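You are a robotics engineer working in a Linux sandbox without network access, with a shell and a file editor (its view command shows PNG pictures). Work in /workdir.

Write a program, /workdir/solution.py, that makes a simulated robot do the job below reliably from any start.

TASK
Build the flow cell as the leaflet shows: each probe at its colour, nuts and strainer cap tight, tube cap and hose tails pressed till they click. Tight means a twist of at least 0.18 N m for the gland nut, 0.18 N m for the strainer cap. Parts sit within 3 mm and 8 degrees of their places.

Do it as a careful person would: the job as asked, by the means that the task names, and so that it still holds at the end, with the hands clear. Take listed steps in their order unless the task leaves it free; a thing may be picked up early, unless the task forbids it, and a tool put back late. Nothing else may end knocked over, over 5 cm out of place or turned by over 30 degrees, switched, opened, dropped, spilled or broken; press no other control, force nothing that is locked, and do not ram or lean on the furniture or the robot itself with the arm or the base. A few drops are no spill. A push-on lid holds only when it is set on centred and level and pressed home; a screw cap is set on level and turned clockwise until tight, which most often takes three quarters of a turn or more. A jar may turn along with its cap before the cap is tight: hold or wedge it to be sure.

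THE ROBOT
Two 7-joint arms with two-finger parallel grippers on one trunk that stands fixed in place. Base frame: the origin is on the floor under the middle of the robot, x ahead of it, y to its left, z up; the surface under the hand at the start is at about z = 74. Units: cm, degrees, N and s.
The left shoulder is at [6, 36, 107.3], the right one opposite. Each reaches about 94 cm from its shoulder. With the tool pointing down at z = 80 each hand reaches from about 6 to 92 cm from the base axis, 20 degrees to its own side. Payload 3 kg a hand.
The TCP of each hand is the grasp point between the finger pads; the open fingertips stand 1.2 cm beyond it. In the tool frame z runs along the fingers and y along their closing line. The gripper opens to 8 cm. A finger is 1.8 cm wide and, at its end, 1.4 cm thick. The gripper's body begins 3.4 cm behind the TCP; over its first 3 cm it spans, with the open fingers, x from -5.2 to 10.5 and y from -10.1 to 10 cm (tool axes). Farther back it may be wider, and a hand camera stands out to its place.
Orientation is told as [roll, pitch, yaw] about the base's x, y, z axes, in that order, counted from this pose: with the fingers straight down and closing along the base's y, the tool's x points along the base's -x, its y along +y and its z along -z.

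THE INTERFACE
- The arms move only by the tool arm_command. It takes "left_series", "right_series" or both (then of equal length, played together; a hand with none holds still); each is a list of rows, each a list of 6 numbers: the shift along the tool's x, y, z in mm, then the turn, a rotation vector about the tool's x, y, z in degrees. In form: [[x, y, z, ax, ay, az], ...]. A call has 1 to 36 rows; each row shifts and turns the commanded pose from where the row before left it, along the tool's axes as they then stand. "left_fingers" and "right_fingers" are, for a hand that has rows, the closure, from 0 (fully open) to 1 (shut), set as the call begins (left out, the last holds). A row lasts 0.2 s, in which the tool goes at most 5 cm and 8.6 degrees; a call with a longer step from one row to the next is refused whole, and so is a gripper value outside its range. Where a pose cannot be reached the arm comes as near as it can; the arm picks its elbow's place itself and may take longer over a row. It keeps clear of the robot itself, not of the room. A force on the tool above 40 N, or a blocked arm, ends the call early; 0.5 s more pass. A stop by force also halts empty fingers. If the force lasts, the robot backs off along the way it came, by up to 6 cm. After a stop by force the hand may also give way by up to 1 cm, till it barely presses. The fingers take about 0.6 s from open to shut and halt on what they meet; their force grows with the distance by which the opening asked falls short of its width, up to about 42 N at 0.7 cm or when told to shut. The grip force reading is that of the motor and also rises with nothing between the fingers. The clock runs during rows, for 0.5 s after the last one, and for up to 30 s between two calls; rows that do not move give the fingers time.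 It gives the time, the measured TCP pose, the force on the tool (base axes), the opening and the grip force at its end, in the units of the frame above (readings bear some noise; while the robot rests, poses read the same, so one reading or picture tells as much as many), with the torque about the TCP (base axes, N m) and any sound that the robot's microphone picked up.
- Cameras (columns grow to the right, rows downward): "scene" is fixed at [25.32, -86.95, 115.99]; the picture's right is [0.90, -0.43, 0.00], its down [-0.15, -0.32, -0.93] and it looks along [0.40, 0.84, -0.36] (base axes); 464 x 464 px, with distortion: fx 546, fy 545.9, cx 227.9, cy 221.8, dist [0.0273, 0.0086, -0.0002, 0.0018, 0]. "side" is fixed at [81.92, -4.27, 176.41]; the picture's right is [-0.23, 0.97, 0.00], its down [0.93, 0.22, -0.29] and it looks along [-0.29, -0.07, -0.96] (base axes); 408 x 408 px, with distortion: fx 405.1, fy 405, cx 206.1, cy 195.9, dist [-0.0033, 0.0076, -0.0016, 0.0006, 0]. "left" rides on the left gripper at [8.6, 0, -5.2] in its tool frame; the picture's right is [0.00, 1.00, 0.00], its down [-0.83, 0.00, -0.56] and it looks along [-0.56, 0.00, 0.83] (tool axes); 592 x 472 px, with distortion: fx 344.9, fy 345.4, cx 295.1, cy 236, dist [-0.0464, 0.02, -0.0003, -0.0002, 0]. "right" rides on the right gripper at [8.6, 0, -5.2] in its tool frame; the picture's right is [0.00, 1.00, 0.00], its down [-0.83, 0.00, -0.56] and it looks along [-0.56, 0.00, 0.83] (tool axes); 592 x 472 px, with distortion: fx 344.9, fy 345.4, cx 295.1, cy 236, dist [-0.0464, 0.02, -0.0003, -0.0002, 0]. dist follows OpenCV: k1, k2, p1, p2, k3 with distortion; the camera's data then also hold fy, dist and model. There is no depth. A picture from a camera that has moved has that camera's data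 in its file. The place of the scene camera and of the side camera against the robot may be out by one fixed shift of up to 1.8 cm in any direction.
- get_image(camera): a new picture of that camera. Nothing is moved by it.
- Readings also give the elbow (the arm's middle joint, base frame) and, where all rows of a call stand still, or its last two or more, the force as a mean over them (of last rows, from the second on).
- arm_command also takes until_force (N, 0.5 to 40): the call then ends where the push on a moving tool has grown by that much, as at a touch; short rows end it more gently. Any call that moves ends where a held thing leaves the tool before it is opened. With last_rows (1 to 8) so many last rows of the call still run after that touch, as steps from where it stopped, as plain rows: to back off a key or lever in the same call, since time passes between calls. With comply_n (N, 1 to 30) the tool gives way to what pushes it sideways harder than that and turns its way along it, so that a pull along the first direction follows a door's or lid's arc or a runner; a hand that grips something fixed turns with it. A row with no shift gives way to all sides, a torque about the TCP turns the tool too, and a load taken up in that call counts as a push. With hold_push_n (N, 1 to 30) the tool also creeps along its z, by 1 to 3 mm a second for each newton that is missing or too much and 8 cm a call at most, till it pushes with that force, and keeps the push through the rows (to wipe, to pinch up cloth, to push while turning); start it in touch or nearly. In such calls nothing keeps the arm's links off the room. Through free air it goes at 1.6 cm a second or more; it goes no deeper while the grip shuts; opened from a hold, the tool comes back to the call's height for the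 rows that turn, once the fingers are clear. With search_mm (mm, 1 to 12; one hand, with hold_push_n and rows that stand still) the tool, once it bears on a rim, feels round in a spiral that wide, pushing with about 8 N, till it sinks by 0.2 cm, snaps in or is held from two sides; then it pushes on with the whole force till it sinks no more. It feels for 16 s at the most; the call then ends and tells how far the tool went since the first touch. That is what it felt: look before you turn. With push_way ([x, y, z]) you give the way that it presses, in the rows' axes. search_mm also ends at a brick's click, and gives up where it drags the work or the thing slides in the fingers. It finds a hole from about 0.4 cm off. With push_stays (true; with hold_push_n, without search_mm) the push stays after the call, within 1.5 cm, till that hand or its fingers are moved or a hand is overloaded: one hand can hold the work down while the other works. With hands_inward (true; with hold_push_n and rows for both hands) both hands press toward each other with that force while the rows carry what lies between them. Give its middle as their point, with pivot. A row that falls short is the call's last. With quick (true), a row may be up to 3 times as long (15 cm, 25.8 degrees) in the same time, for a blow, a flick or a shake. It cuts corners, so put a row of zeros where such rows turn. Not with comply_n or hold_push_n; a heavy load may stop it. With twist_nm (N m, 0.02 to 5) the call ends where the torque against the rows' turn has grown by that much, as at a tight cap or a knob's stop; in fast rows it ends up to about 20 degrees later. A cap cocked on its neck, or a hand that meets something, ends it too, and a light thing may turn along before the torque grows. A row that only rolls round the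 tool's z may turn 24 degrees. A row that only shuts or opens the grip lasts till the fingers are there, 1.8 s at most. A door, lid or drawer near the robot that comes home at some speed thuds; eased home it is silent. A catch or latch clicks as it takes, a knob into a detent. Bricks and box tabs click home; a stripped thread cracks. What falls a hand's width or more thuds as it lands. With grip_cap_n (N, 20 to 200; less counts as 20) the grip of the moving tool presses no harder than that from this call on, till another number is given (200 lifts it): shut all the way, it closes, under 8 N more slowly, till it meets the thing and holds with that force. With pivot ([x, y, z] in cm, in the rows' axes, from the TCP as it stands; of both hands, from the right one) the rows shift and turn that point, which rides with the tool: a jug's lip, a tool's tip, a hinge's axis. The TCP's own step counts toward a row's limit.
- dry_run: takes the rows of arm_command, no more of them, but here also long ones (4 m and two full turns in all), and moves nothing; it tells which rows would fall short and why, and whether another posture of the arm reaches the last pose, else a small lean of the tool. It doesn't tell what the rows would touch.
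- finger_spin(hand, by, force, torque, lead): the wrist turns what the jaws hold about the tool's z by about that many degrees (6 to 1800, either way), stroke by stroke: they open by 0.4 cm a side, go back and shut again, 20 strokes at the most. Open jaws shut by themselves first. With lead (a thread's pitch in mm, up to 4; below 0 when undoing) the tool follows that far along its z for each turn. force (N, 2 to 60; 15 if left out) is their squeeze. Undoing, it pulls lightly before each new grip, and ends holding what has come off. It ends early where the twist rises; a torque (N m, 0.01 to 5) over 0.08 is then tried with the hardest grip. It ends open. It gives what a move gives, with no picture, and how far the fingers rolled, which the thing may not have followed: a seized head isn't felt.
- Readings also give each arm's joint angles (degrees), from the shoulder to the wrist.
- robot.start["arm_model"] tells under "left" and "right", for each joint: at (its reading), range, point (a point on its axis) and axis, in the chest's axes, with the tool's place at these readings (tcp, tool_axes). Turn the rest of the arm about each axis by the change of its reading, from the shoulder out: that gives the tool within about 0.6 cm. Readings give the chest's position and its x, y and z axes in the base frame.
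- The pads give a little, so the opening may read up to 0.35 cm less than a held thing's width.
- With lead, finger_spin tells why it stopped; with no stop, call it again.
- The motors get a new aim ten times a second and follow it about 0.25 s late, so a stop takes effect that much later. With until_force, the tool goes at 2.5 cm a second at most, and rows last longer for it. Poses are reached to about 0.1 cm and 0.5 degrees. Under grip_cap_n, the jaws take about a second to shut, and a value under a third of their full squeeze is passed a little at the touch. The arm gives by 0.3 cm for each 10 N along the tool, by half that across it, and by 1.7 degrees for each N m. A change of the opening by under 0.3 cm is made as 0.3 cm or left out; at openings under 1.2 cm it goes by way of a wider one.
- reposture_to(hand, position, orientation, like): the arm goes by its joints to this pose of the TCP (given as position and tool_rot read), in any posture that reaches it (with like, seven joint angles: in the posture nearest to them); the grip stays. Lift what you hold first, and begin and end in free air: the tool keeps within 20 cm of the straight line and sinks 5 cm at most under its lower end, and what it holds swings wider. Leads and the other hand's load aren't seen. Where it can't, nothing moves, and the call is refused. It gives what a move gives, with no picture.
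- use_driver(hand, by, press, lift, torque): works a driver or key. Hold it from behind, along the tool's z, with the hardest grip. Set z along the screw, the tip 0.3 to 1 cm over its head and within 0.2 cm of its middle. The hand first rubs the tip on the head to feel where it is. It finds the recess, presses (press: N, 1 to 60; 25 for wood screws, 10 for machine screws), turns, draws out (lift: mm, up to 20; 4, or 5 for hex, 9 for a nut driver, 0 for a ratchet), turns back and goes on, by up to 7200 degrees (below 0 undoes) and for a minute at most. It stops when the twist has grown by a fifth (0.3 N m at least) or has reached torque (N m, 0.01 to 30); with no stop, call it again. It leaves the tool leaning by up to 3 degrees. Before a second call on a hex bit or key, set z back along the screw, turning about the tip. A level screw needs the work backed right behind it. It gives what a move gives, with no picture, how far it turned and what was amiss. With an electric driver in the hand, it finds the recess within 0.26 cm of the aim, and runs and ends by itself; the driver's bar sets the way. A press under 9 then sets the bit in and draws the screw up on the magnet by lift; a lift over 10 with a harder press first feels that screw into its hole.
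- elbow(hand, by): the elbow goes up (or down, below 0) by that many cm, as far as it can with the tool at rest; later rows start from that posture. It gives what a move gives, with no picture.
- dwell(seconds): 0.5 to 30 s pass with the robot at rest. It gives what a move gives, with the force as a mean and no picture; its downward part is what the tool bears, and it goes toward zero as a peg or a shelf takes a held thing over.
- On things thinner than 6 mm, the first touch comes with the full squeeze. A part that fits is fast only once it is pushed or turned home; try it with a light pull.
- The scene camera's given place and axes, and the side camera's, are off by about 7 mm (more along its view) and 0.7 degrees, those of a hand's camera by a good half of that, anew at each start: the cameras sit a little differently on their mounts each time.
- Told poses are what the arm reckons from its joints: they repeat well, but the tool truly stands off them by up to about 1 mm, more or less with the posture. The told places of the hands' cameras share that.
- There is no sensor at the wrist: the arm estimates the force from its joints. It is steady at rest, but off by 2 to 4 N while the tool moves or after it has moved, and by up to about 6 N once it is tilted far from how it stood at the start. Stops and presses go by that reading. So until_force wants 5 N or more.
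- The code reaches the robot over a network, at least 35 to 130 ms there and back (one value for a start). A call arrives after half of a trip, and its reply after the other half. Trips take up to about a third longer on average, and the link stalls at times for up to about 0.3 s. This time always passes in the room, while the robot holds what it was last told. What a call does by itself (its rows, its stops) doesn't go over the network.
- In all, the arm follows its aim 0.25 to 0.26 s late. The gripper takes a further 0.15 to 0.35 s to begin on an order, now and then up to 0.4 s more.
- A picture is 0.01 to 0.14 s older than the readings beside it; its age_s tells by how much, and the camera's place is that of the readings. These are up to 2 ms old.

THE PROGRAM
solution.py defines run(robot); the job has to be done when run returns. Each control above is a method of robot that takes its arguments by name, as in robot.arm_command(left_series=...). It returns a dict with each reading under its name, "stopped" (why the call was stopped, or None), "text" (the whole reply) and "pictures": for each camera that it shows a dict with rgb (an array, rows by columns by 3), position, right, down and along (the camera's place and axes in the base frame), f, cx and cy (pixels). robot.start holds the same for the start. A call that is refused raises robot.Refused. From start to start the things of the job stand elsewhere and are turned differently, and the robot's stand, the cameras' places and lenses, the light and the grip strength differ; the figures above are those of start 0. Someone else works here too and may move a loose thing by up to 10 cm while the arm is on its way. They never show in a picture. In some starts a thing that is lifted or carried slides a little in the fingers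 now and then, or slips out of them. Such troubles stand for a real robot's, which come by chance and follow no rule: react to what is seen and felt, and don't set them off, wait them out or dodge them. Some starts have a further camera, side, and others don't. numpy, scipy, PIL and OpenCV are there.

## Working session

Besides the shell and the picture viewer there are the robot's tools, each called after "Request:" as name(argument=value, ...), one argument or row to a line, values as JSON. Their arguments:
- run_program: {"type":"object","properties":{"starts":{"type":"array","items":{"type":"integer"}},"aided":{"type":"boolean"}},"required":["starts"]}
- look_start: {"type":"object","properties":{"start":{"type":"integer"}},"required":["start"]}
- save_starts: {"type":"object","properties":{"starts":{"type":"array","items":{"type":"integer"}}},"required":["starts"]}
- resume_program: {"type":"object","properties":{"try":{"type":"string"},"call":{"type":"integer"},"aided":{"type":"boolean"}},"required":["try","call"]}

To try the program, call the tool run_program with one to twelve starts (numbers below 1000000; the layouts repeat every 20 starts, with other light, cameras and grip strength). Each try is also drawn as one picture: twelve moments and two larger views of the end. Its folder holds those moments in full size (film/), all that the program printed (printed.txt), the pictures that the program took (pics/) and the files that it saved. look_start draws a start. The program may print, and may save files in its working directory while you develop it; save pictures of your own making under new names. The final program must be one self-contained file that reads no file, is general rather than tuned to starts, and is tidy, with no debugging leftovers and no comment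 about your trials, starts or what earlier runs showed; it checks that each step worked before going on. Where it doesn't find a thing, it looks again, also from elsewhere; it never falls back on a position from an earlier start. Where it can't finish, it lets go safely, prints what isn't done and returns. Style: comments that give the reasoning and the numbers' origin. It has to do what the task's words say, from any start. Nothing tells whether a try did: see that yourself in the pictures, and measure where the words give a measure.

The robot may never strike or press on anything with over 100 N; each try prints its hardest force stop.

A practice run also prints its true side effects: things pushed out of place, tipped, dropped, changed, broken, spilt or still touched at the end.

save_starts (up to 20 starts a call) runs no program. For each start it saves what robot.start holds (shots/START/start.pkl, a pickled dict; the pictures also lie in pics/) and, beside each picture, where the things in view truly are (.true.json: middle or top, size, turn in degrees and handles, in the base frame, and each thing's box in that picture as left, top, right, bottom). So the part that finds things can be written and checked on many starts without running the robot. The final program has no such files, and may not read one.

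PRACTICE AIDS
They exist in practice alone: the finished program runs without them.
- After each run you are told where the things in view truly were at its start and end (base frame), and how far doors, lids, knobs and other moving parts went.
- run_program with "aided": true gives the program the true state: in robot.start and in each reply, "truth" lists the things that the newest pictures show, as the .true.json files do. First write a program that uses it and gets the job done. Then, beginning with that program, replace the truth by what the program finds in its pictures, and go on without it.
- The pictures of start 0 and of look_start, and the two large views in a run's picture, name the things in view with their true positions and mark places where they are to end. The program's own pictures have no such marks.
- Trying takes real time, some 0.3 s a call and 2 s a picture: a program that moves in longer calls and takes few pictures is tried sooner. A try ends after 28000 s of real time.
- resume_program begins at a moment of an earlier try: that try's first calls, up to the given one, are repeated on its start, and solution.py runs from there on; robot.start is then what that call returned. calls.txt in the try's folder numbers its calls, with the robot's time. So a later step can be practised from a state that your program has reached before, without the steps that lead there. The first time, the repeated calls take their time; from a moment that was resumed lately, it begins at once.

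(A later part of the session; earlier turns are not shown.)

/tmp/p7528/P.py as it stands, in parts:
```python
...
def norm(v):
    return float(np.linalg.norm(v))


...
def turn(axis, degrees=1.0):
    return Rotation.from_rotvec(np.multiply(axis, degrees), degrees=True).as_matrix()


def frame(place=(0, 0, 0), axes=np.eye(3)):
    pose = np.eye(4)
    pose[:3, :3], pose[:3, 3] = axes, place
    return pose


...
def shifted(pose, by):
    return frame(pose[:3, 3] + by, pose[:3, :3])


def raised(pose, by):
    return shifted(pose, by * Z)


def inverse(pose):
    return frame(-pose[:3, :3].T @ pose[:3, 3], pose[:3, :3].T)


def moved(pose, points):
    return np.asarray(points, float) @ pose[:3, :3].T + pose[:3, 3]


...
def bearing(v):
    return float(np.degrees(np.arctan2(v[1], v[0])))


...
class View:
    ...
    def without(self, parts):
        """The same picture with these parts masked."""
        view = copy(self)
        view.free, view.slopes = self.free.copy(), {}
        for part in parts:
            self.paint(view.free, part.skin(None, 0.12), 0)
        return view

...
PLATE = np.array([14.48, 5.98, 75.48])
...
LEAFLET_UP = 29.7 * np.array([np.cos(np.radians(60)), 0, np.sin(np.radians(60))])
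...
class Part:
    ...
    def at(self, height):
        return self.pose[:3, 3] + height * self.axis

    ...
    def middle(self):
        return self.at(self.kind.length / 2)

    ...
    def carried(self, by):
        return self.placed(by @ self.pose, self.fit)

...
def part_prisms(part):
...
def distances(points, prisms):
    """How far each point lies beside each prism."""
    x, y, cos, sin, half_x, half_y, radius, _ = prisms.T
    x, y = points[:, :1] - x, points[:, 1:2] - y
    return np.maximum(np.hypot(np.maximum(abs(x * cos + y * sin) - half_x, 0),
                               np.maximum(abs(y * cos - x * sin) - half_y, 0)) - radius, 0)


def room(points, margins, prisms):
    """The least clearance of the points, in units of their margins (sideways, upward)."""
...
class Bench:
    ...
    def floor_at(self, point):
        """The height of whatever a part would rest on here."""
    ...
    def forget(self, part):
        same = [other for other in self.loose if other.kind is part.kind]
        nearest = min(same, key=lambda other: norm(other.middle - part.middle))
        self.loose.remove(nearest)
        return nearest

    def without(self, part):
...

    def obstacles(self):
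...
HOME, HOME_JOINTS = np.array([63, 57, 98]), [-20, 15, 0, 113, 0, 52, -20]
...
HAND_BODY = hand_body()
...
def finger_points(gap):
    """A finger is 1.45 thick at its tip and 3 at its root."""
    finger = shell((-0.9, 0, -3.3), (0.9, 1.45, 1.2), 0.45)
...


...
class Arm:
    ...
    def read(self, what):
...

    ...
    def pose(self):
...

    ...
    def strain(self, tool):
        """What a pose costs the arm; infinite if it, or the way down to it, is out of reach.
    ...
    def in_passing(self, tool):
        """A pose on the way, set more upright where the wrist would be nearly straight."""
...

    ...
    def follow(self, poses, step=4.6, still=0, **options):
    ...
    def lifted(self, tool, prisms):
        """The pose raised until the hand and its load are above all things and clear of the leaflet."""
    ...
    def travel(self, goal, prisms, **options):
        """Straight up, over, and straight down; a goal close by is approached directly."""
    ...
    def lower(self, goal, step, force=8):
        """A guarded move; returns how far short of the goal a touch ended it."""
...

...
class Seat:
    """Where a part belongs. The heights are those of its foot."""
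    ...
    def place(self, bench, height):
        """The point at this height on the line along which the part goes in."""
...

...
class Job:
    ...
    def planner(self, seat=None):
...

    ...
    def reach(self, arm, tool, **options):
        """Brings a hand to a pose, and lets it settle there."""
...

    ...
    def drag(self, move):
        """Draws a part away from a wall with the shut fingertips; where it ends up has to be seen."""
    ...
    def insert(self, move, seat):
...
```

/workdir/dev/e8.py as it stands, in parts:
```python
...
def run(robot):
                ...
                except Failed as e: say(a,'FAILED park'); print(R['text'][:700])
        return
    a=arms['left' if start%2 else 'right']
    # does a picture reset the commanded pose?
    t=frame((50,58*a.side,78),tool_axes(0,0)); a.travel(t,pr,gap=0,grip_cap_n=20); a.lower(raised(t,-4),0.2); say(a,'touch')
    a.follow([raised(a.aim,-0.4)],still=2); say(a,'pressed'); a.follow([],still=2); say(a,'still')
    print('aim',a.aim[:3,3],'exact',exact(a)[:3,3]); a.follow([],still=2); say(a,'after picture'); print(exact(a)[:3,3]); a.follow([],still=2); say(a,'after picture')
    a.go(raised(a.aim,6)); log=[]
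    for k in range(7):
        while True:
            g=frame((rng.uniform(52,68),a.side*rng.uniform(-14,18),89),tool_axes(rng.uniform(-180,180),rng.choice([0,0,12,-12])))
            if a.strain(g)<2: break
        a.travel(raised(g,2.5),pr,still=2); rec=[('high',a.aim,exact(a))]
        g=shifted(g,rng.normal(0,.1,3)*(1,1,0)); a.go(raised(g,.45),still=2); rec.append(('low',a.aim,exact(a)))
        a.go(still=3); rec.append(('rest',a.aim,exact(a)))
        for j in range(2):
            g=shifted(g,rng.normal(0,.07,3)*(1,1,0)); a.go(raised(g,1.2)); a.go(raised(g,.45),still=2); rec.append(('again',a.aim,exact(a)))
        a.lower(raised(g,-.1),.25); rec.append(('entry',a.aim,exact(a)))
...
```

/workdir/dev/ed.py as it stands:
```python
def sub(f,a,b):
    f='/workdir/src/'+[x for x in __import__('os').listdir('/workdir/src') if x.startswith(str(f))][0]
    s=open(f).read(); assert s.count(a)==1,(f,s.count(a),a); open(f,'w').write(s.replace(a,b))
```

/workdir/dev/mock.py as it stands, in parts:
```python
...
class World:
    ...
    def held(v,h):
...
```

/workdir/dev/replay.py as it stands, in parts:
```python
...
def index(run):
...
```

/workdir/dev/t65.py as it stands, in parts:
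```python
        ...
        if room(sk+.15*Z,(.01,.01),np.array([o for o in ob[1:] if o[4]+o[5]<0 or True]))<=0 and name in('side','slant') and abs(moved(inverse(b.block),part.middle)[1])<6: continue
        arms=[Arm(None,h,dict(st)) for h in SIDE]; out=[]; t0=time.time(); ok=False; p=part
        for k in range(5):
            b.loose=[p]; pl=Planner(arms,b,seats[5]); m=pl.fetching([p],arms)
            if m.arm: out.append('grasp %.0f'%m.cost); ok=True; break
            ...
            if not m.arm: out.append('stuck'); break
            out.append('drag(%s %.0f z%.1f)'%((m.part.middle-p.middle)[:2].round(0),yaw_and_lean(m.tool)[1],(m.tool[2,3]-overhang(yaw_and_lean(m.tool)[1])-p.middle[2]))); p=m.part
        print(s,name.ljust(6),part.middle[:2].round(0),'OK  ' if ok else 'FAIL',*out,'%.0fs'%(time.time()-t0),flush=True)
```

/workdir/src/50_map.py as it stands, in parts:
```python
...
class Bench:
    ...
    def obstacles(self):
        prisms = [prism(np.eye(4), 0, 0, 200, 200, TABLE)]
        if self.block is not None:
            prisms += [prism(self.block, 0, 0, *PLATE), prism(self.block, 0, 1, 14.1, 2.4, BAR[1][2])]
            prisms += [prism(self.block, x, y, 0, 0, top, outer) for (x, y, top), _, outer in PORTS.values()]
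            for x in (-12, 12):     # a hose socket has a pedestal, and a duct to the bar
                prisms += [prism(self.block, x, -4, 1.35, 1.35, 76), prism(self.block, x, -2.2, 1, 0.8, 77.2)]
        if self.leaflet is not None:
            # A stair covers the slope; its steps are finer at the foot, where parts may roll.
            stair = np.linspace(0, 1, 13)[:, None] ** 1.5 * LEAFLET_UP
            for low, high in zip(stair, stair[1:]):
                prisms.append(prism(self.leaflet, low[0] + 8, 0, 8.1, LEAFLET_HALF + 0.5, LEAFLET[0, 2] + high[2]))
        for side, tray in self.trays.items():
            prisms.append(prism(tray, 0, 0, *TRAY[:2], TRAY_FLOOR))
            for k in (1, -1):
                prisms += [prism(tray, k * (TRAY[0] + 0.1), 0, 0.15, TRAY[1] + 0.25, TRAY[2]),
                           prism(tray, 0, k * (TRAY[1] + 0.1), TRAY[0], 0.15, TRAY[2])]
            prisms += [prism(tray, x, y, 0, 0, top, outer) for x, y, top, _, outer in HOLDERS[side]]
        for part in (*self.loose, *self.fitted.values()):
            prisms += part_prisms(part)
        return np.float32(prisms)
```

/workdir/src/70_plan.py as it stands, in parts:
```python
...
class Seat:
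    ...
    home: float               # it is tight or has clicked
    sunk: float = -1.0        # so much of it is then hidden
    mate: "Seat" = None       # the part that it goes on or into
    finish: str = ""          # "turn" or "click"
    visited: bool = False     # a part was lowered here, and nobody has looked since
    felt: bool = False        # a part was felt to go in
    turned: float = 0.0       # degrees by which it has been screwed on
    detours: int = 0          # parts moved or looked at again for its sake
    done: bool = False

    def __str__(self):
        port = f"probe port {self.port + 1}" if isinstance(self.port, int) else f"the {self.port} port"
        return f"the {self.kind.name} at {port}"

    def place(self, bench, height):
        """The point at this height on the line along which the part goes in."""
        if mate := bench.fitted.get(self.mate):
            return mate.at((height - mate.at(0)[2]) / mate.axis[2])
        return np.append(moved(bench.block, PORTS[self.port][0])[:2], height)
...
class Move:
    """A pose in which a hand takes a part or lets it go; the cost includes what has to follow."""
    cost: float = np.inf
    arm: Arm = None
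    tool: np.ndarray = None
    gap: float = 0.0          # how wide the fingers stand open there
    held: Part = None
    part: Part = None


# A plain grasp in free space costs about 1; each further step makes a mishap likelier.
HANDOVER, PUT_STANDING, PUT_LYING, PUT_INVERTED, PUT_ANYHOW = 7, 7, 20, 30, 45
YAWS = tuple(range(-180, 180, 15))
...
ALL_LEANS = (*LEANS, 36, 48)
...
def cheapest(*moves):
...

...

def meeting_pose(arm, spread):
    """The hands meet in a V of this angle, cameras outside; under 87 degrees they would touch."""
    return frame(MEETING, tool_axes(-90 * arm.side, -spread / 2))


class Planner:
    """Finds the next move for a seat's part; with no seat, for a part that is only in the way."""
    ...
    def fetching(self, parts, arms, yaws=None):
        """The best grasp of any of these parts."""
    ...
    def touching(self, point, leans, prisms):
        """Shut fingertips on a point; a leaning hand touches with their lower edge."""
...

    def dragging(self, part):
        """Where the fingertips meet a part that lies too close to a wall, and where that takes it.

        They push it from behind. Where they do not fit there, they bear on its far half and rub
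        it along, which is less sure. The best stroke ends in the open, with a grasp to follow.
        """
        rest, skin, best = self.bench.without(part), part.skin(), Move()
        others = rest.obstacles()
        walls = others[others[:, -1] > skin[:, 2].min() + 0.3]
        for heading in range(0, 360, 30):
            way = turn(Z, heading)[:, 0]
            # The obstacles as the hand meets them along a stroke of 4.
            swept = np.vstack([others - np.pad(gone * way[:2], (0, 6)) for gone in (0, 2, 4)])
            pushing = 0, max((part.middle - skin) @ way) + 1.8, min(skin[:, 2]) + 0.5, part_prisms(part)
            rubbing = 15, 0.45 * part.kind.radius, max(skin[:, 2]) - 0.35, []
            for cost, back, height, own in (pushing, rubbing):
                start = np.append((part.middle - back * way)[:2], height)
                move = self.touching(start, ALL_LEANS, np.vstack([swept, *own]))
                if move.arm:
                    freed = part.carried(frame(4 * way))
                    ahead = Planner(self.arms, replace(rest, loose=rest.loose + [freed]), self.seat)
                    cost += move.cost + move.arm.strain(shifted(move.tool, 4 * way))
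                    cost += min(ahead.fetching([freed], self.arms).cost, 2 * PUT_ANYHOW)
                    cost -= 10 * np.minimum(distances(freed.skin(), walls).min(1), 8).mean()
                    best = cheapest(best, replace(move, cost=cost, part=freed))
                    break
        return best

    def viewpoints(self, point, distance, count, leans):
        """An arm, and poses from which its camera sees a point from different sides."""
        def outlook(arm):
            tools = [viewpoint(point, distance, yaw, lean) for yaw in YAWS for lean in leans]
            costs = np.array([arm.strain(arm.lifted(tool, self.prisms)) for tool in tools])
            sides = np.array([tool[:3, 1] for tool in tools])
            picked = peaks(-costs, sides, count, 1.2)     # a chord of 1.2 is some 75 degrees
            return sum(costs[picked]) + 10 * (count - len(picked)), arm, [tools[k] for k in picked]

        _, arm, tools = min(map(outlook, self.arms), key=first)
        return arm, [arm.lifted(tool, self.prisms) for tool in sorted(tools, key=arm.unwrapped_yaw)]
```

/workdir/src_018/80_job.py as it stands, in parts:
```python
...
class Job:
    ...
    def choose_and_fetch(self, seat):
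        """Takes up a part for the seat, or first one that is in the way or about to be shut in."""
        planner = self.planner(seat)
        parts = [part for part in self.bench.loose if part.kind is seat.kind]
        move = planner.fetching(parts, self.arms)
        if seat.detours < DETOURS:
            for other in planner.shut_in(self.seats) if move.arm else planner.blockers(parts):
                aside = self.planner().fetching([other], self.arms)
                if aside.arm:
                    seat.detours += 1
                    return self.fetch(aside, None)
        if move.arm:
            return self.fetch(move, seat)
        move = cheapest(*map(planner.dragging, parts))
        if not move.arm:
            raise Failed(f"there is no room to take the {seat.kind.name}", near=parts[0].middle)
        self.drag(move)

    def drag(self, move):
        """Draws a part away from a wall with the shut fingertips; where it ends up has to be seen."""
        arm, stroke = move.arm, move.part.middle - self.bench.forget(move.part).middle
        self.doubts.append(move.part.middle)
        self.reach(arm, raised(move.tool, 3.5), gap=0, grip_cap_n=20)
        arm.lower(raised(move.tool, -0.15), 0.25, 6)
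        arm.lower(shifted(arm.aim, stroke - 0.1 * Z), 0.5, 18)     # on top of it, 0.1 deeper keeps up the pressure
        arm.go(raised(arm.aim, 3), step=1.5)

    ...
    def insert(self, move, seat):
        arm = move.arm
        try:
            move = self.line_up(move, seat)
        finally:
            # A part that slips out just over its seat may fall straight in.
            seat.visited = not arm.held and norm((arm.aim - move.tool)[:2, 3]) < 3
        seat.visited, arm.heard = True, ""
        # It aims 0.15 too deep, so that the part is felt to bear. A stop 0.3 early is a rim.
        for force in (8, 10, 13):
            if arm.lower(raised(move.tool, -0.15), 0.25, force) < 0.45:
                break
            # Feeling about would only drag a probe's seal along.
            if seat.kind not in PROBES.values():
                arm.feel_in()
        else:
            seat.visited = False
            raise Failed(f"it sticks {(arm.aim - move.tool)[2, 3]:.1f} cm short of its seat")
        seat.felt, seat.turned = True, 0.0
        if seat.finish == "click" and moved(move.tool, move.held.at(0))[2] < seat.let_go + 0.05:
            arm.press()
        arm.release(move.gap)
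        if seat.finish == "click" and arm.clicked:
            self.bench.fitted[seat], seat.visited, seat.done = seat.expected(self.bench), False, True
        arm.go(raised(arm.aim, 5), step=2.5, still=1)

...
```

```bash
cd /workdir; python3 - <<'EOF'
import sys; sys.path.insert(0,'dev')
from ed import sub
s=open('src/70_plan.py').read()
a=s.index('    def dragging(self, part):'); b=s.index('    def viewpoints(')
s=s[:a]+'''    def dragging(self, part):
        """A stroke of the fingertips that brings a part from a wall into the open, and well within reach."""
        rest, moves = self.bench.without(part), []
        others = rest.obstacles()
        walls = others[others[:, -1] > part.skin()[:, 2].min() + 0.3]

        def plight(freed):
            apart = np.minimum(distances(freed.skin(), walls).min(1), 8)
            # A hand that points straight down reaches 78 from its shoulder.
            beyond = max(0, min(norm((freed.middle - arm.shoulder)[:2]) for arm in self.arms) - 78)
            in_vain = sum(norm(freed.middle - hope) < 0.5 for hope in self.seat.hopes)
            return 100 * np.mean(apart == 0) - 10 * apart.mean() + 5 * beyond + 20 * in_vain

        for cost, start, stroke, freed, own in sorted(
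                ((cost + plight(freed), *how, freed, own) for cost, *how, freed, own in strokes(part)), key=first):
            # The obstacles as the hand meets them along its way.
            swept = np.vstack([others - np.pad(gone * stroke[:2], (0, 6)) for gone in (0, 0.5, 1)] + own)
            move = self.touching(start, ALL_LEANS, swept) if room(start[None], (0.3, 0.03), swept) > 1 else Move()
            if move.arm:
                ahead = Planner(self.arms, replace(rest, loose=rest.loose + [freed]), self.seat)
                cost += move.cost + move.arm.strain(shifted(move.tool, stroke))
                cost += min(ahead.fetching([freed], self.arms).cost, 2 * PUT_ANYHOW)
                moves.append(replace(move, cost=cost, part=freed, stroke=stroke))
                if len(moves) == 5:
                    break
        return cheapest(*moves)

'''+s[b:]
open('src/70_plan.py','w').write(s)
sub(70,'''def meeting_pose(arm, spread):''','''def strokes(part):
    """The ways of shifting a part by the fingertips: (cost, start, stroke, the part then, what to keep clear of).

    They push it from behind. Where they do not fit there, they bear on its top and rub it along;
    it then rolls only half as far. A long part can also be swung round by an end.
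    """
    kind, skin = part.kind, part.skin()
    shares = (0.5, 0.15, 0.85) if part.lying and not kind.stubby else (0.5,)
    for heading, share in product(range(0, 360, 30), shares):
        way, point = turn(Z, heading)[:, 0], part.at(share * kind.length)
        offsets = (skin - point)[:, :2]
        behind = max(-offsets[abs(offsets @ np.cross(Z, way)[:2]) < 1.5] @ way[:2])
        top = max(skin[np.linalg.norm(offsets, axis=1) < kind.radius + 0.1, 2])
        for cost, back, height, gone, own in ((0, behind + 1.8, min(skin[:, 2]) + 0.5, 4, part_prisms(part)),
                                              (5, 0.45 * kind.radius, top - 0.35, 2, []), (8, 0, top - 0.3, 2, [])):
            lever = 2 * (point - part.middle)
            swing = bearing(lever + gone * way) - bearing(lever) if share != 0.5 else 0
            freed = part.carried(frame(point + gone * way, turn(Z, swing)) @ frame(-point))
            yield cost, np.append((point - back * way)[:2], height), 4 * way, freed, own


def meeting_pose(arm, spread):''')
sub(70,'''    part: Part = None


# A plain''','''    part: Part = None
    stroke: np.ndarray = None     # of a hand that drags the part instead


# A plain''')
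sub(70,'''    done: bool = False

    def __str__''','''    hopes: list = field(default_factory=list)     # where drags were to bring its part
    done: bool = False

    def __str__''')
sub(80,'''        self.drag(move)

''','''        seat.hopes.append(move.part.middle)
        self.drag(move)

''')
sub(80,'''        arm, stroke = move.arm, move.part.middle - self.bench.forget(move.part).middle
        self.doubts.append(move.part.middle)
''','''        arm = move.arm
        self.bench.forget(move.part)
        self.doubts.append(move.part.middle)
''')
sub(80,'''        arm.lower(shifted(arm.aim, stroke - 0.1 * Z), 0.5, 18)     # on top of it, 0.1 deeper keeps up the pressure''',
'''        arm.lower(shifted(arm.aim, move.stroke - 0.1 * Z), 0.5, 18)     # 0.1 deeper keeps up the pressure''')
sub(50,"stair = np.linspace(0, 1, 13)[:, None] ** 1.5 * LEAFLET_UP","stair = np.linspace(0, 1, 17)[:, None] ** 2 * LEAFLET_UP")
s=open('dev/t65.py').read()
s=s.replace("p=m.part\n","seats[5].hopes.append(m.part.middle); fl=max(b.floor_at(m.part.at(h)) for h in (2,4.45,7)); p=m.part.carried(frame(Z*min(0,fl+1-m.part.middle[2])))\n").replace("ok=False; p=part","ok=False; p=part; seats[5].hopes.clear()").replace("range(5):\n            b.loose","range(7):\n            b.loose").replace("if k==4","if k==6").replace("(m.part.middle-p.middle)[:2].round(0)","m.stroke[:2].round(0)")
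open('dev/t65.py','w').write(s)
EOF
(timeout 570 python3 dev/t65.py 20 30 foot > /tmp/a0 2>&1 & timeout 570 python3 dev/t65.py 30 40 foot > /tmp/a1 2>&1; wait); cat /tmp/a0 /tmp/a1 | cut -c1-200
```

```text
20 foot   [ 77. -23.] OK   drag([-0. -4.] 48 z0.7) drag([ 2. -3.] 48 z-0.5) grasp 27 57s
20 foot   [ 77. -16.] FAIL stuck 18s
20 foot   [77. -8.] FAIL stuck 29s
21 foot   [76. -4.] OK   drag([-2. -3.] 36 z0.7) grasp 13 30s
21 foot   [77.  2.] FAIL drag([0. 4.] 36 z0.7) drag([0. 4.] 36 z0.7) drag([0. 4.] 36 z0.7) drag([0. 4.] 36 z0.7) drag([0. 4.] 36 z0.7) drag([0. 4.] -12 z0.7) 147s
21 foot   [78. 10.] FAIL drag([-2. -3.] 36 z0.7) drag([0. 4.] 36 z0.7) drag([-2.  3.] -12 z0.7) drag([-0. -4.] 0 z-0.5) drag([0. 4.] -12 z0.6) drag([2. 3.] -12 z0.6) 109s
22 foot   [ 78. -13.] OK   drag([-3. -2.] -24 z0.7) grasp 38 22s
22 foot   [77. -5.] OK   drag([-2.  3.] -24 z0.7) drag([-2.  3.] -24 z0.6) drag([-3.  2.] -12 z0.6) grasp 36 75s
22 foot   [77.  3.] OK   drag([-3.  2.] -24 z0.7) drag([-3.  2.] -12 z0.7) drag([-3. -2.] -24 z-0.5) grasp 9 31s
23 foot   [ 85. -17.] FAIL drag([-3.  2.] 36 z0.7) drag([-4.  0.] -12 z0.7) drag([0. 4.] 0 z-0.5) drag([-2. -3.] 0 z0.1) drag([ 2. -3.] 0 z0.1) drag([0. 4.] 0 z-0.5) 40s
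30 foot   [78.  1.] OK   drag([-4.  0.] 36 z0.7) drag([-4.  0.] -12 z0.7) drag([-3.  2.] -24 z-0.5) grasp 9 27s
30 foot   [78.  9.] OK   drag([-3. -2.] 36 z0.7) drag([-3. -2.] -12 z0.1) drag([-3. -2.] 0 z0.1) grasp 17 45s
30 foot   [78. 17.] FAIL stuck 26s
31 foot   [ 81. -12.] OK   drag([-4.  0.] 36 z0.7) drag([-4.  0.] -12 z0.7) drag([-4.  0.] -24 z-0.5) grasp 12 18s
31 foot   [81. -4.] OK   drag([-4.  0.] 48 z0.7) drag([-4.  0.] -12 z0.7) drag([-4.  0.] -24 z-0.5) grasp 10 17s
31 foot   [80.  4.] OK   drag([-4.  0.] 48 z0.7) grasp 32 8s
32 foot   [ 82. -15.] OK   drag([-3.  2.] 36 z0.7) drag([-4.  0.] -12 z0.7) drag([0. 4.] 24 z-0.5) drag([-0. -4.] 0 z0.6) drag([-2. -3.] 0 z0.6) drag([-0. -4.] 24 z-0.5) grasp 36 45s
32 foot   [83. -7.] FAIL drag([-2. -3.] 36 z0.7) drag([-2. -3.] 36 z0.7) drag([-3. -2.] 24 z0.7) drag([-2. -3.] 0 z0.1) drag([0. 4.] 0 z-0.5) drag([-0. -4.] 0 z0.7) 48s
32 foot   [83.  1.] OK   drag([-3.  2.] 36 z0.7) drag([-2.  3.] 36 z0.7) drag([-2.  3.] -12 z0.1) grasp 34 23s
33 foot   [84.  7.] FAIL drag([-2.  3.] 36 z0.7) drag([0. 4.] 36 z0.6) drag([0. 4.] 36 z0.6) drag([0. 4.] 36 z0.6) drag([0. 4.] 36 z0.6) drag([0. 4.] 36 z0.6) 114s
33 foot   [83. 15.] FAIL drag([-0. -4.] 36 z0.7) drag([0. 4.] 36 z-0.5) drag([-0. -4.] 36 z0.7) drag([-0. -4.] 36 z0.7) drag([-0. -4.] 36 z0.7) drag([-0. -4.] 36 z0.7) 102s
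```

```bash
cd /workdir
cp -r src src_020; python3 - <<'EOF'
import sys; sys.path.insert(0,'dev')
from ed import sub
sub(60,'''CARRY = 87.3          # whatever travels stays above this: the finished cell is 86 high
''','''TRAVEL = 87.3         # an empty hand travels above this: the finished cell is 86 high
CARRY = 78.7          # a part is carried low, so that it would not fall far; a loose cap is 77.7 high
''')
sub(60,'''        """The pose raised until the hand and its load are above all things and clear of the leaflet."""
        points = [HAND_BODY, finger_points(2.0)] + ([self.held.skin()] if self.held else [])
        points = moved(tool, np.vstack(points))
        rise = max(0, CARRY - points[:, 2].min())
        while room(points + rise * Z, (1.5, 1.0), prisms) < 1:
            rise += 1
        return raised(tool, rise)
''','''        """The pose raised until the hand is 1 above all things within 1.5; its load may slide down by 1 more."""
        points = moved(tool, np.vstack([HAND_BODY, finger_points(2.0)]))
        if self.held:
            points = np.vstack([points, moved(tool, self.held.skin()) - Z])
        tops = np.where(distances(points, prisms) < 1.5, prisms[:, -1] + 1, CARRY if self.held else TRAVEL)
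        return raised(tool, max(0, (tops.max(1) - points[:, 2]).max()))
''')
sub(60,'''            way[1:-1] = [self.lifted(self.in_passing(pose), prisms) for pose in way[1:-1]]
''','''            way[1:-1] = [self.lifted(self.in_passing(pose), prisms) for pose in way[1:-1]]
            # The arm cuts corners, so it rises a step early and comes down a step late.
            heights = [pose[2, 3] for pose in way]
            way = [raised(pose, max(heights[max(0, k - 1):k + 2]) - heights[k]) for k, pose in enumerate(way)]
''')
sub(60,'''            # A move by the joints may sink 5 on its way.
            self.follow([raised(self.lifted(self.aim, prisms), 6)])
''','''            # A move by the joints may sink 5 below its lower end.
            self.follow([raised(self.aim, max(0, HOME[2] - self.aim[2, 3]))])
''')
sub(70,'''    def taking(self, giver, held):''','''    def lane(self, start):
        """The places by which a part goes to its seat, so that a fall would do least harm.

        From the block it would roll far; by the leaflet or the bench's edge it might get out of reach.
        """
        bench = self.bench
        goal = self.seat.place(bench, 0)
        here, there = moved(inverse(bench.block), [start, goal])[:, 0]

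        def risk(route):
            stops = [start * (1, 1, 0), *route, goal]
            points = np.vstack([np.linspace(a, b, int(norm(b - a)) + 1) for a, b in zip(stops, stops[1:])])
            harmful = ((abs(moved(inverse(bench.block), points)[:, :2]) < PLATE[:2] + 1).all(1)
                       | (moved(inverse(bench.leaflet), points)[:, 0] > -7) | (points[:, 0] < 48))
            return len(points) + 5 * harmful.sum() + 5 * len(route)

        corner = np.clip(here, -PLATE[0] - 2, PLATE[0] + 2)
        return min([[], *(moved(bench.block, [(x, side * (PLATE[1] + 2.5), 0) for x in xs])
                          for side in (1, -1) for xs in ([there], [corner, there]))], key=risk)

    def taking(self, giver, held):''')
sub(80,'''        for attempt, rise in enumerate((2.5, 0.45, 0.45, 0.45)):
''','''        for place in self.planner(seat).lane(arm.held.carried(arm.aim).middle):
            tool = arm.lifted(shifted(move.tool, place - moved(move.tool, move.held.at(0))), self.bench.obstacles())
            if arm.strain(tool) < np.inf:
                arm.travel(tool, self.bench.obstacles())
        for attempt, rise in enumerate((2.5, 0.45, 0.45, 0.45)):
''')
EOF
grep -n "CARRY\|TRAVEL" src/*.py dev/*.py | grep -v "^dev/hookdrops"; cat dev/mock.py; cat dev/two.sh
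```

```text
src/60_arm.py:3:TRAVEL = 87.3         # an empty hand travels above this: the finished cell is 86 high
src/60_arm.py:4:CARRY = 78.7          # a part is carried low, so that it would not fall far; a loose cap is 77.7 high
src/60_arm.py:225:        tops = np.where(distances(points, prisms) < 1.5, prisms[:, -1] + 1, CARRY if self.held else TRAVEL)
"""kinematic mock with patched vision: python3 dev/mock.py 20 30 [fault rate] [seed] [v]"""
from prog import *
import io,contextlib,traceback
PP={**load('dev/parts20.pkl'),**load('dev/parts30.pkl')}; K={k.name:k for k in KINDS}
RATE=float(sys.argv[3]) if len(sys.argv)>3 else 0; SEED=int(sys.argv[4]) if len(sys.argv)>4 else 0; VERB=len(sys.argv)>5
class FV:
    def __init__(s,pic,mount,gap,offset=0.): s.tool=shifted(pic['tool'],offset); s.set_mount(mount); s.hand=pic['hand']
    def set_mount(s,m): s.pose=s.tool@m; s.eye=s.pose[:3,3]
    def without(s,p): list(p); return s
    def sees(s,pts):
        c=moved(inverse(s.pose),pts); return (c[:,2]>1)&(abs(c[:,0])<.84*c[:,2])&(abs(c[:,1])<.67*c[:,2])
class World:
    class Refused(Exception): pass
    def __init__(w,s):
        w.rng=np.random.default_rng(s+1000*SEED); w.B=bench_of(s); w.B.loose=[Part(K[n],p) for n,p in PP[s]]; w.seats=leaflet_steps(['blue','yellow','red'])
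        st=start(s); w.T={h:Arm(None,h,st).pose for h in SIDE}; w.gap={h:8. for h in SIDE}; w.held={h:None for h in SIDE}; w.t=0; w.force={h:np.zeros(3) for h in SIDE}
        w.turned=Counter(); w.clicked=set(); w.log=[]; w.pics=0; w.joints={h:HOME_JOINTS for h in SIDE}; w.start=w.reply(None); w.sink=0
    def reply(w,stopped,**k):
        o=dict(stopped=stopped,text=str(stopped),time_s=w.t,**k)
        for h in SIDE:
            o[h+'_position']=w.T[h][:3,3]+w.rng.normal(0,.01,3); o[h+'_tool_rot']=Rotation.from_matrix(w.T[h][:3,:3]@FINGERS_DOWN).as_euler('xyz',degrees=True)
            o[h+'_finger_gap']=w.gap[h]; o[h+'_ft_torque']=[0,0,0]; o[h+'_finger_force']=0; o[h+'_ft_force']=w.force[h]+w.rng.normal(0,.5,3); o[h+'_joint angles']=w.joints[h]
        return o
    def get_image(w,camera): w.pics+=1; return dict(pictures={camera:dict(tool=w.T[camera].copy(),hand=camera)})
    def seat_under(w,p):
        if p.kind.alike and p.axis[2]<0: p=p.reversed()
        for q in w.seats:
            if q.kind is p.kind and q not in w.B.fitted and norm((q.place(w.B,80)-p.at(0))[:2])<.3 and p.axis[2]>.98 and (not q.mate or q.mate in w.B.fitted): return q,p
        return None,p
    def land(w,p,spread):
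        q,p=w.seat_under(p)
        if q and (p.at(0)[2]<q.entry or q in w.clicked):
            w.B.fitted[q]=Part(p.kind,frame(q.place(w.B,q.home if p.kind is FLOAT or q in w.clicked else 79.33 if p.kind is NUT else q.let_go))); return
        k=p.kind; tip=np.degrees(np.arctan2(k.drums[0][2],k.length/2))
        for i in range(200):
            m=p.middle+w.rng.normal(0,spread+i*.05,3); ax=p.axis if spread<.5 else unit(w.rng.normal(0,1,3))
            ax=Z if angle_between(ax,Z)<tip else -Z if k.stubby and angle_between(ax,-Z)<tip else unit(ax*(1,1,0))
            if k.alike and ax[2]<0: ax=Z
            m[2]=w.B.floor_at(m)+(k.length/2 if ax[2] else k.radius); n=Part(k,along(m-k.length/2*ax,ax))
            if m[0]>44 and room(n.skin()+.03*Z,(1,1),w.B.obstacles())>0.005: break
        w.B.loose.append(n)
    def fingers(w,h,g):
        if g>w.gap[h]+.1 and w.held[h]:
            p=w.held[h]; w.held[h]=None
            if isinstance(p,Part) and not any(w.held.values()): w.land(p.carried(w.T[h]),.03)
        if w.held[h]: return
        if g<w.gap[h]:
            o=[x for x in SIDE if x!=h][0]
            for tag,p in [(p,p) for p in w.B.loose]+list(w.B.fitted.items())[::-1]+([(None,w.held[o].carried(w.T[o]))] if isinstance(w.held[o],Part) else []):
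                q=p.carried(inverse(w.T[h])); hh=np.clip((.5*Z-q.at(0))@q.axis,0,q.kind.length)
                if endwise(q): hh=q.kind.length/2
                if abs(q.at(hh)[1])>w.gap[h]/2 or norm(q.at(hh)[::2])>2: continue
                ax=Y*np.sign(q.axis[1]) if endwise(q) else unit(q.axis*(1,0,1)); q=q.placed(along(q.at(hh)*(1,0,1)-hh*ax,ax))
                if contact(q)[1]>0 and contact(q)[0]>g:
                    w.gap[h]=contact(q)[0]-.05
                    if isinstance(tag,Seat): w.held[h]=tag
                    else:
                        w.held[h]=q
                        if tag: w.B.loose.remove(tag)
                    return
        w.gap[h]=g
    def arm_command(w,**k):
        h='left' if 'left_series' in k else 'right'; rows=k[h+'_series']; heard={}; assert 1<=len(rows)<=36; stop=None
        for r in rows:
            if norm(r[:3])>50 or norm(r[3:])>(24 if norm(r[3:5])<1e-9 else 8.6): raise w.Refused('long row')
        if h+'_fingers' in k: w.fingers(h,8*(1-k[h+'_fingers']))
        if 'search_mm' in k: w.T[h]=raised(w.T[h],-.3); w.t+=4; w.free=True; return w.reply('sank')
        rim=w.rng.random()<.3+RATE
        for r in rows:
            w.t+=.2; old=w.T[h]; new=old@frame(np.array(r[:3])/10,turn(r[3:])); p=w.held[h]
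            if isinstance(p,Seat):
                w.turned[p]+=r[5]; w.B.fitted[p]=Part(p.kind,frame(p.place(w.B,p.home+.43*max(0,1-w.turned[p]/1000))))
                if w.turned[p]>1000: w.T[h]=new; stop='torque'; break
            floor=None; q=None
            if isinstance(p,Part):
                q,n=w.seat_under(p.carried(new)); o=p.carried(old); low=n.skin()[:,2].min()
                floor=(q.home if q in w.clicked or q.kind is FLOAT else 79.33 if q.kind is NUT else q.let_go) if q else w.B.floor_at(n.middle)
                if q and rim and 'until_force' in k and o.skin()[:,2].min()>q.entry-.05 and q.kind not in PROBES.values(): floor=q.entry
            elif w.gap[h]<.3:
                low=moved(new,finger_points(0.))[:,2].min()
                for s,f in w.B.fitted.items():
                    if s.finish=='click' and norm((f.middle-new[:3,3])[:2])<1.5: q,floor=s,f.at(f.kind.length)[2]
            w.force[h]=np.zeros(3)
            if floor is not None and low<floor-1e-3:
                new=raised(new,floor-low)
                if 'until_force' in k: w.T[h]=new; stop='force'; w.sink=0; break
                w.sink+=floor-low; w.force[h]=Z*33*w.sink
                if q and q.finish=='click' and w.sink>.65 and w.rng.random()>3*RATE and q not in w.clicked:
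                    w.clicked.add(q); heard=dict(heard='snap'); w.force[h]*=0
                    if q in w.B.fitted: w.B.fitted[q]=q.expected(w.B)
            w.T[h]=new
            if new[2,3]<92 or new[0,3]>66:
                c=room(moved(new,np.vstack([HAND_BODY,finger_points(round(w.gap[h]+.1,1))])),(1,1),w.B.obstacles())
                if c==0 and not p and w.gap[h]>.3:
                    w.log.append(f'HIT {h}{new[:3,3].round(0)}' if 'until_force' not in k else 'touch'); w.T[h]=old; stop='blocked'; break
            if Arm(None,h,w.start).posture(new)[1]>72: w.log.append(f'REACH{new[:3,3].round(0)}')
            if isinstance(p,Part) and norm(r[:3])>15 and sum(map(bool,w.held.values()))==1 and w.rng.random()<RATE/12:
                if w.rng.random()<.5: w.held[h]=None; w.gap[h]=0; w.land(p.carried(new),3); w.log.append('slip:'+p.kind.name); stop='left the tool'; break
                n=p.carried(frame(-new[2,:3]*w.rng.uniform(.1,.5)*(1,0,1)))
                if contact(n)[1]>.2 and contact(n)[0]==contact(p)[0]: w.held[h]=n; w.log.append('slide')
            if not p and w.rng.random()<RATE/10 and r[2]>3:
                for n in w.B.loose:
                    if norm(n.middle-new[:3,3])<9: w.B.loose.remove(n); w.land(n,4 if n.lying else .49); w.log.append('moved:'+n.kind.name); break
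        w.t+=.6; return w.reply(stop,**heard)
def patch(w):
    F=lambda v=None:Fit(np.array(v if v is not None else []),90,100); xyy=lambda T:[*T[:2,3],bearing(T[:3,0])]
    seen=lambda vs,p:any(v.sees(p.middle[None])[0] for v in vs)
    noisy=lambda p:Part(p.kind,shifted(p.pose,w.rng.normal(0,.02,3)),F())
    P.View=FV; P.find_leaflet=lambda v:F(xyy(w.B.leaflet)); P.find_block=lambda v:F(xyy(w.B.block)); P.find_tray=lambda v,s:F(xyy(w.B.trays[s]))
    P.spot_block=lambda c:np.array(xyy(w.B.block)); P.calibrate=lambda v,b:(TOLD_MOUNT,F([*xyy(w.B.block),0])); P.label_colours=lambda v,b:['blue','yellow','red']
    def find_parts(vs,want,b,known,on):
        want=Counter(want); o=[]
        for p in w.B.loose:
            if want[p.kind]>0 and seen(vs,p) and all(norm(p.middle-q.middle)>.7 for q in known) and w.rng.random()>RATE/2: o.append(noisy(p)); want[p.kind]-=1
        return o
    P.find_parts=find_parts
    P.relocate=lambda vs,p,f:next((noisy(q) for q in w.B.loose if q.kind is p.kind and seen(vs,q) and norm(q.middle-p.middle)<1.5 and w.rng.random()>RATE/3),None)
    def held(v,h):
        q=w.held[v.hand]; q=q if q.axis@h.axis>0 else q.reversed(); return Part(q.kind,shifted(q.pose,w.rng.normal(0,.02,3)*(1,0,1)),F())
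    P.refit_held=held; P.refit=lambda vs,p,*a:p.placed(p.pose,F())
    def block(vs,b,near):
        assert vs[0].sees(moved(b,[near]))[0],'port out of view'; return w.B.block,F()
    P.refit_block=block
    P.find_in_port=lambda vs,p,d:next((noisy(q) for q in w.B.fitted.values() if q.kind is p.kind and seen(vs,q) and norm((q.middle-p.middle)[:2])<1 and w.rng.random()>RATE),None)
for s in range(int(sys.argv[1]),int(sys.argv[2])):
    w=World(s); patch(w); t0=time.time(); buf=io.StringIO()
    try:
        with contextlib.redirect_stdout(buf): P.run(w)
    except Exception: print(traceback.format_exc()[-900:])
    out=buf.getvalue().strip().split('\n'); ok=len(w.B.fitted)==16 and len(w.clicked)==3 and sum(t>1000 for t in w.turned.values())==4
    print(s-20,'OK' if ok else f'BAD {[str(q) for q in w.seats if q not in w.B.fitted]} {len(w.clicked)} {[round(t) for t in w.turned.values()]}',f'sim {w.t:.0f}s cpu {time.time()-t0:.0f}s pics {w.pics} msgs {len(out)-1}',dict(Counter(w.log)),out[-1][:100],flush=True)
    if VERB or not ok or (RATE==0 and len(out)>1): print('   '+'\n   '.join(f'{n}x {l}' for l,n in Counter(out[:-1]).items()))
#!/bin/bash
export OMP_NUM_THREADS=1 OPENBLAS_NUM_THREADS=1
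python3 $1 20 30 "${@:2}" > /tmp/a.txt 2>&1 & python3 $1 30 40 "${@:2}" > /tmp/b.txt 2>&1; wait; cat /tmp/a.txt /tmp/b.txt
```

```bash
cd /workdir; ls; wc -l src/*.py; cat dev/build.sh
```

```text
__pycache__
data
dev
pics
runs
shots
solution.py
src
src_014
src_015
src_016
src_017
src_018
src_020
start0
v
   103 src/10_head.py
   319 src/20_view.py
   140 src/30_bench.py
   376 src/40_parts.py
    88 src/45_close.py
   116 src/50_map.py
   333 src/60_arm.py
   449 src/70_plan.py
   517 src/80_job.py
  2441 total
#!/bin/bash
cd /workdir; cat src/*.py > solution.py; [ -n "$1" ] && cat dev/$1.py >> solution.py; python3 -m py_compile solution.py && wc -l solution.py
```

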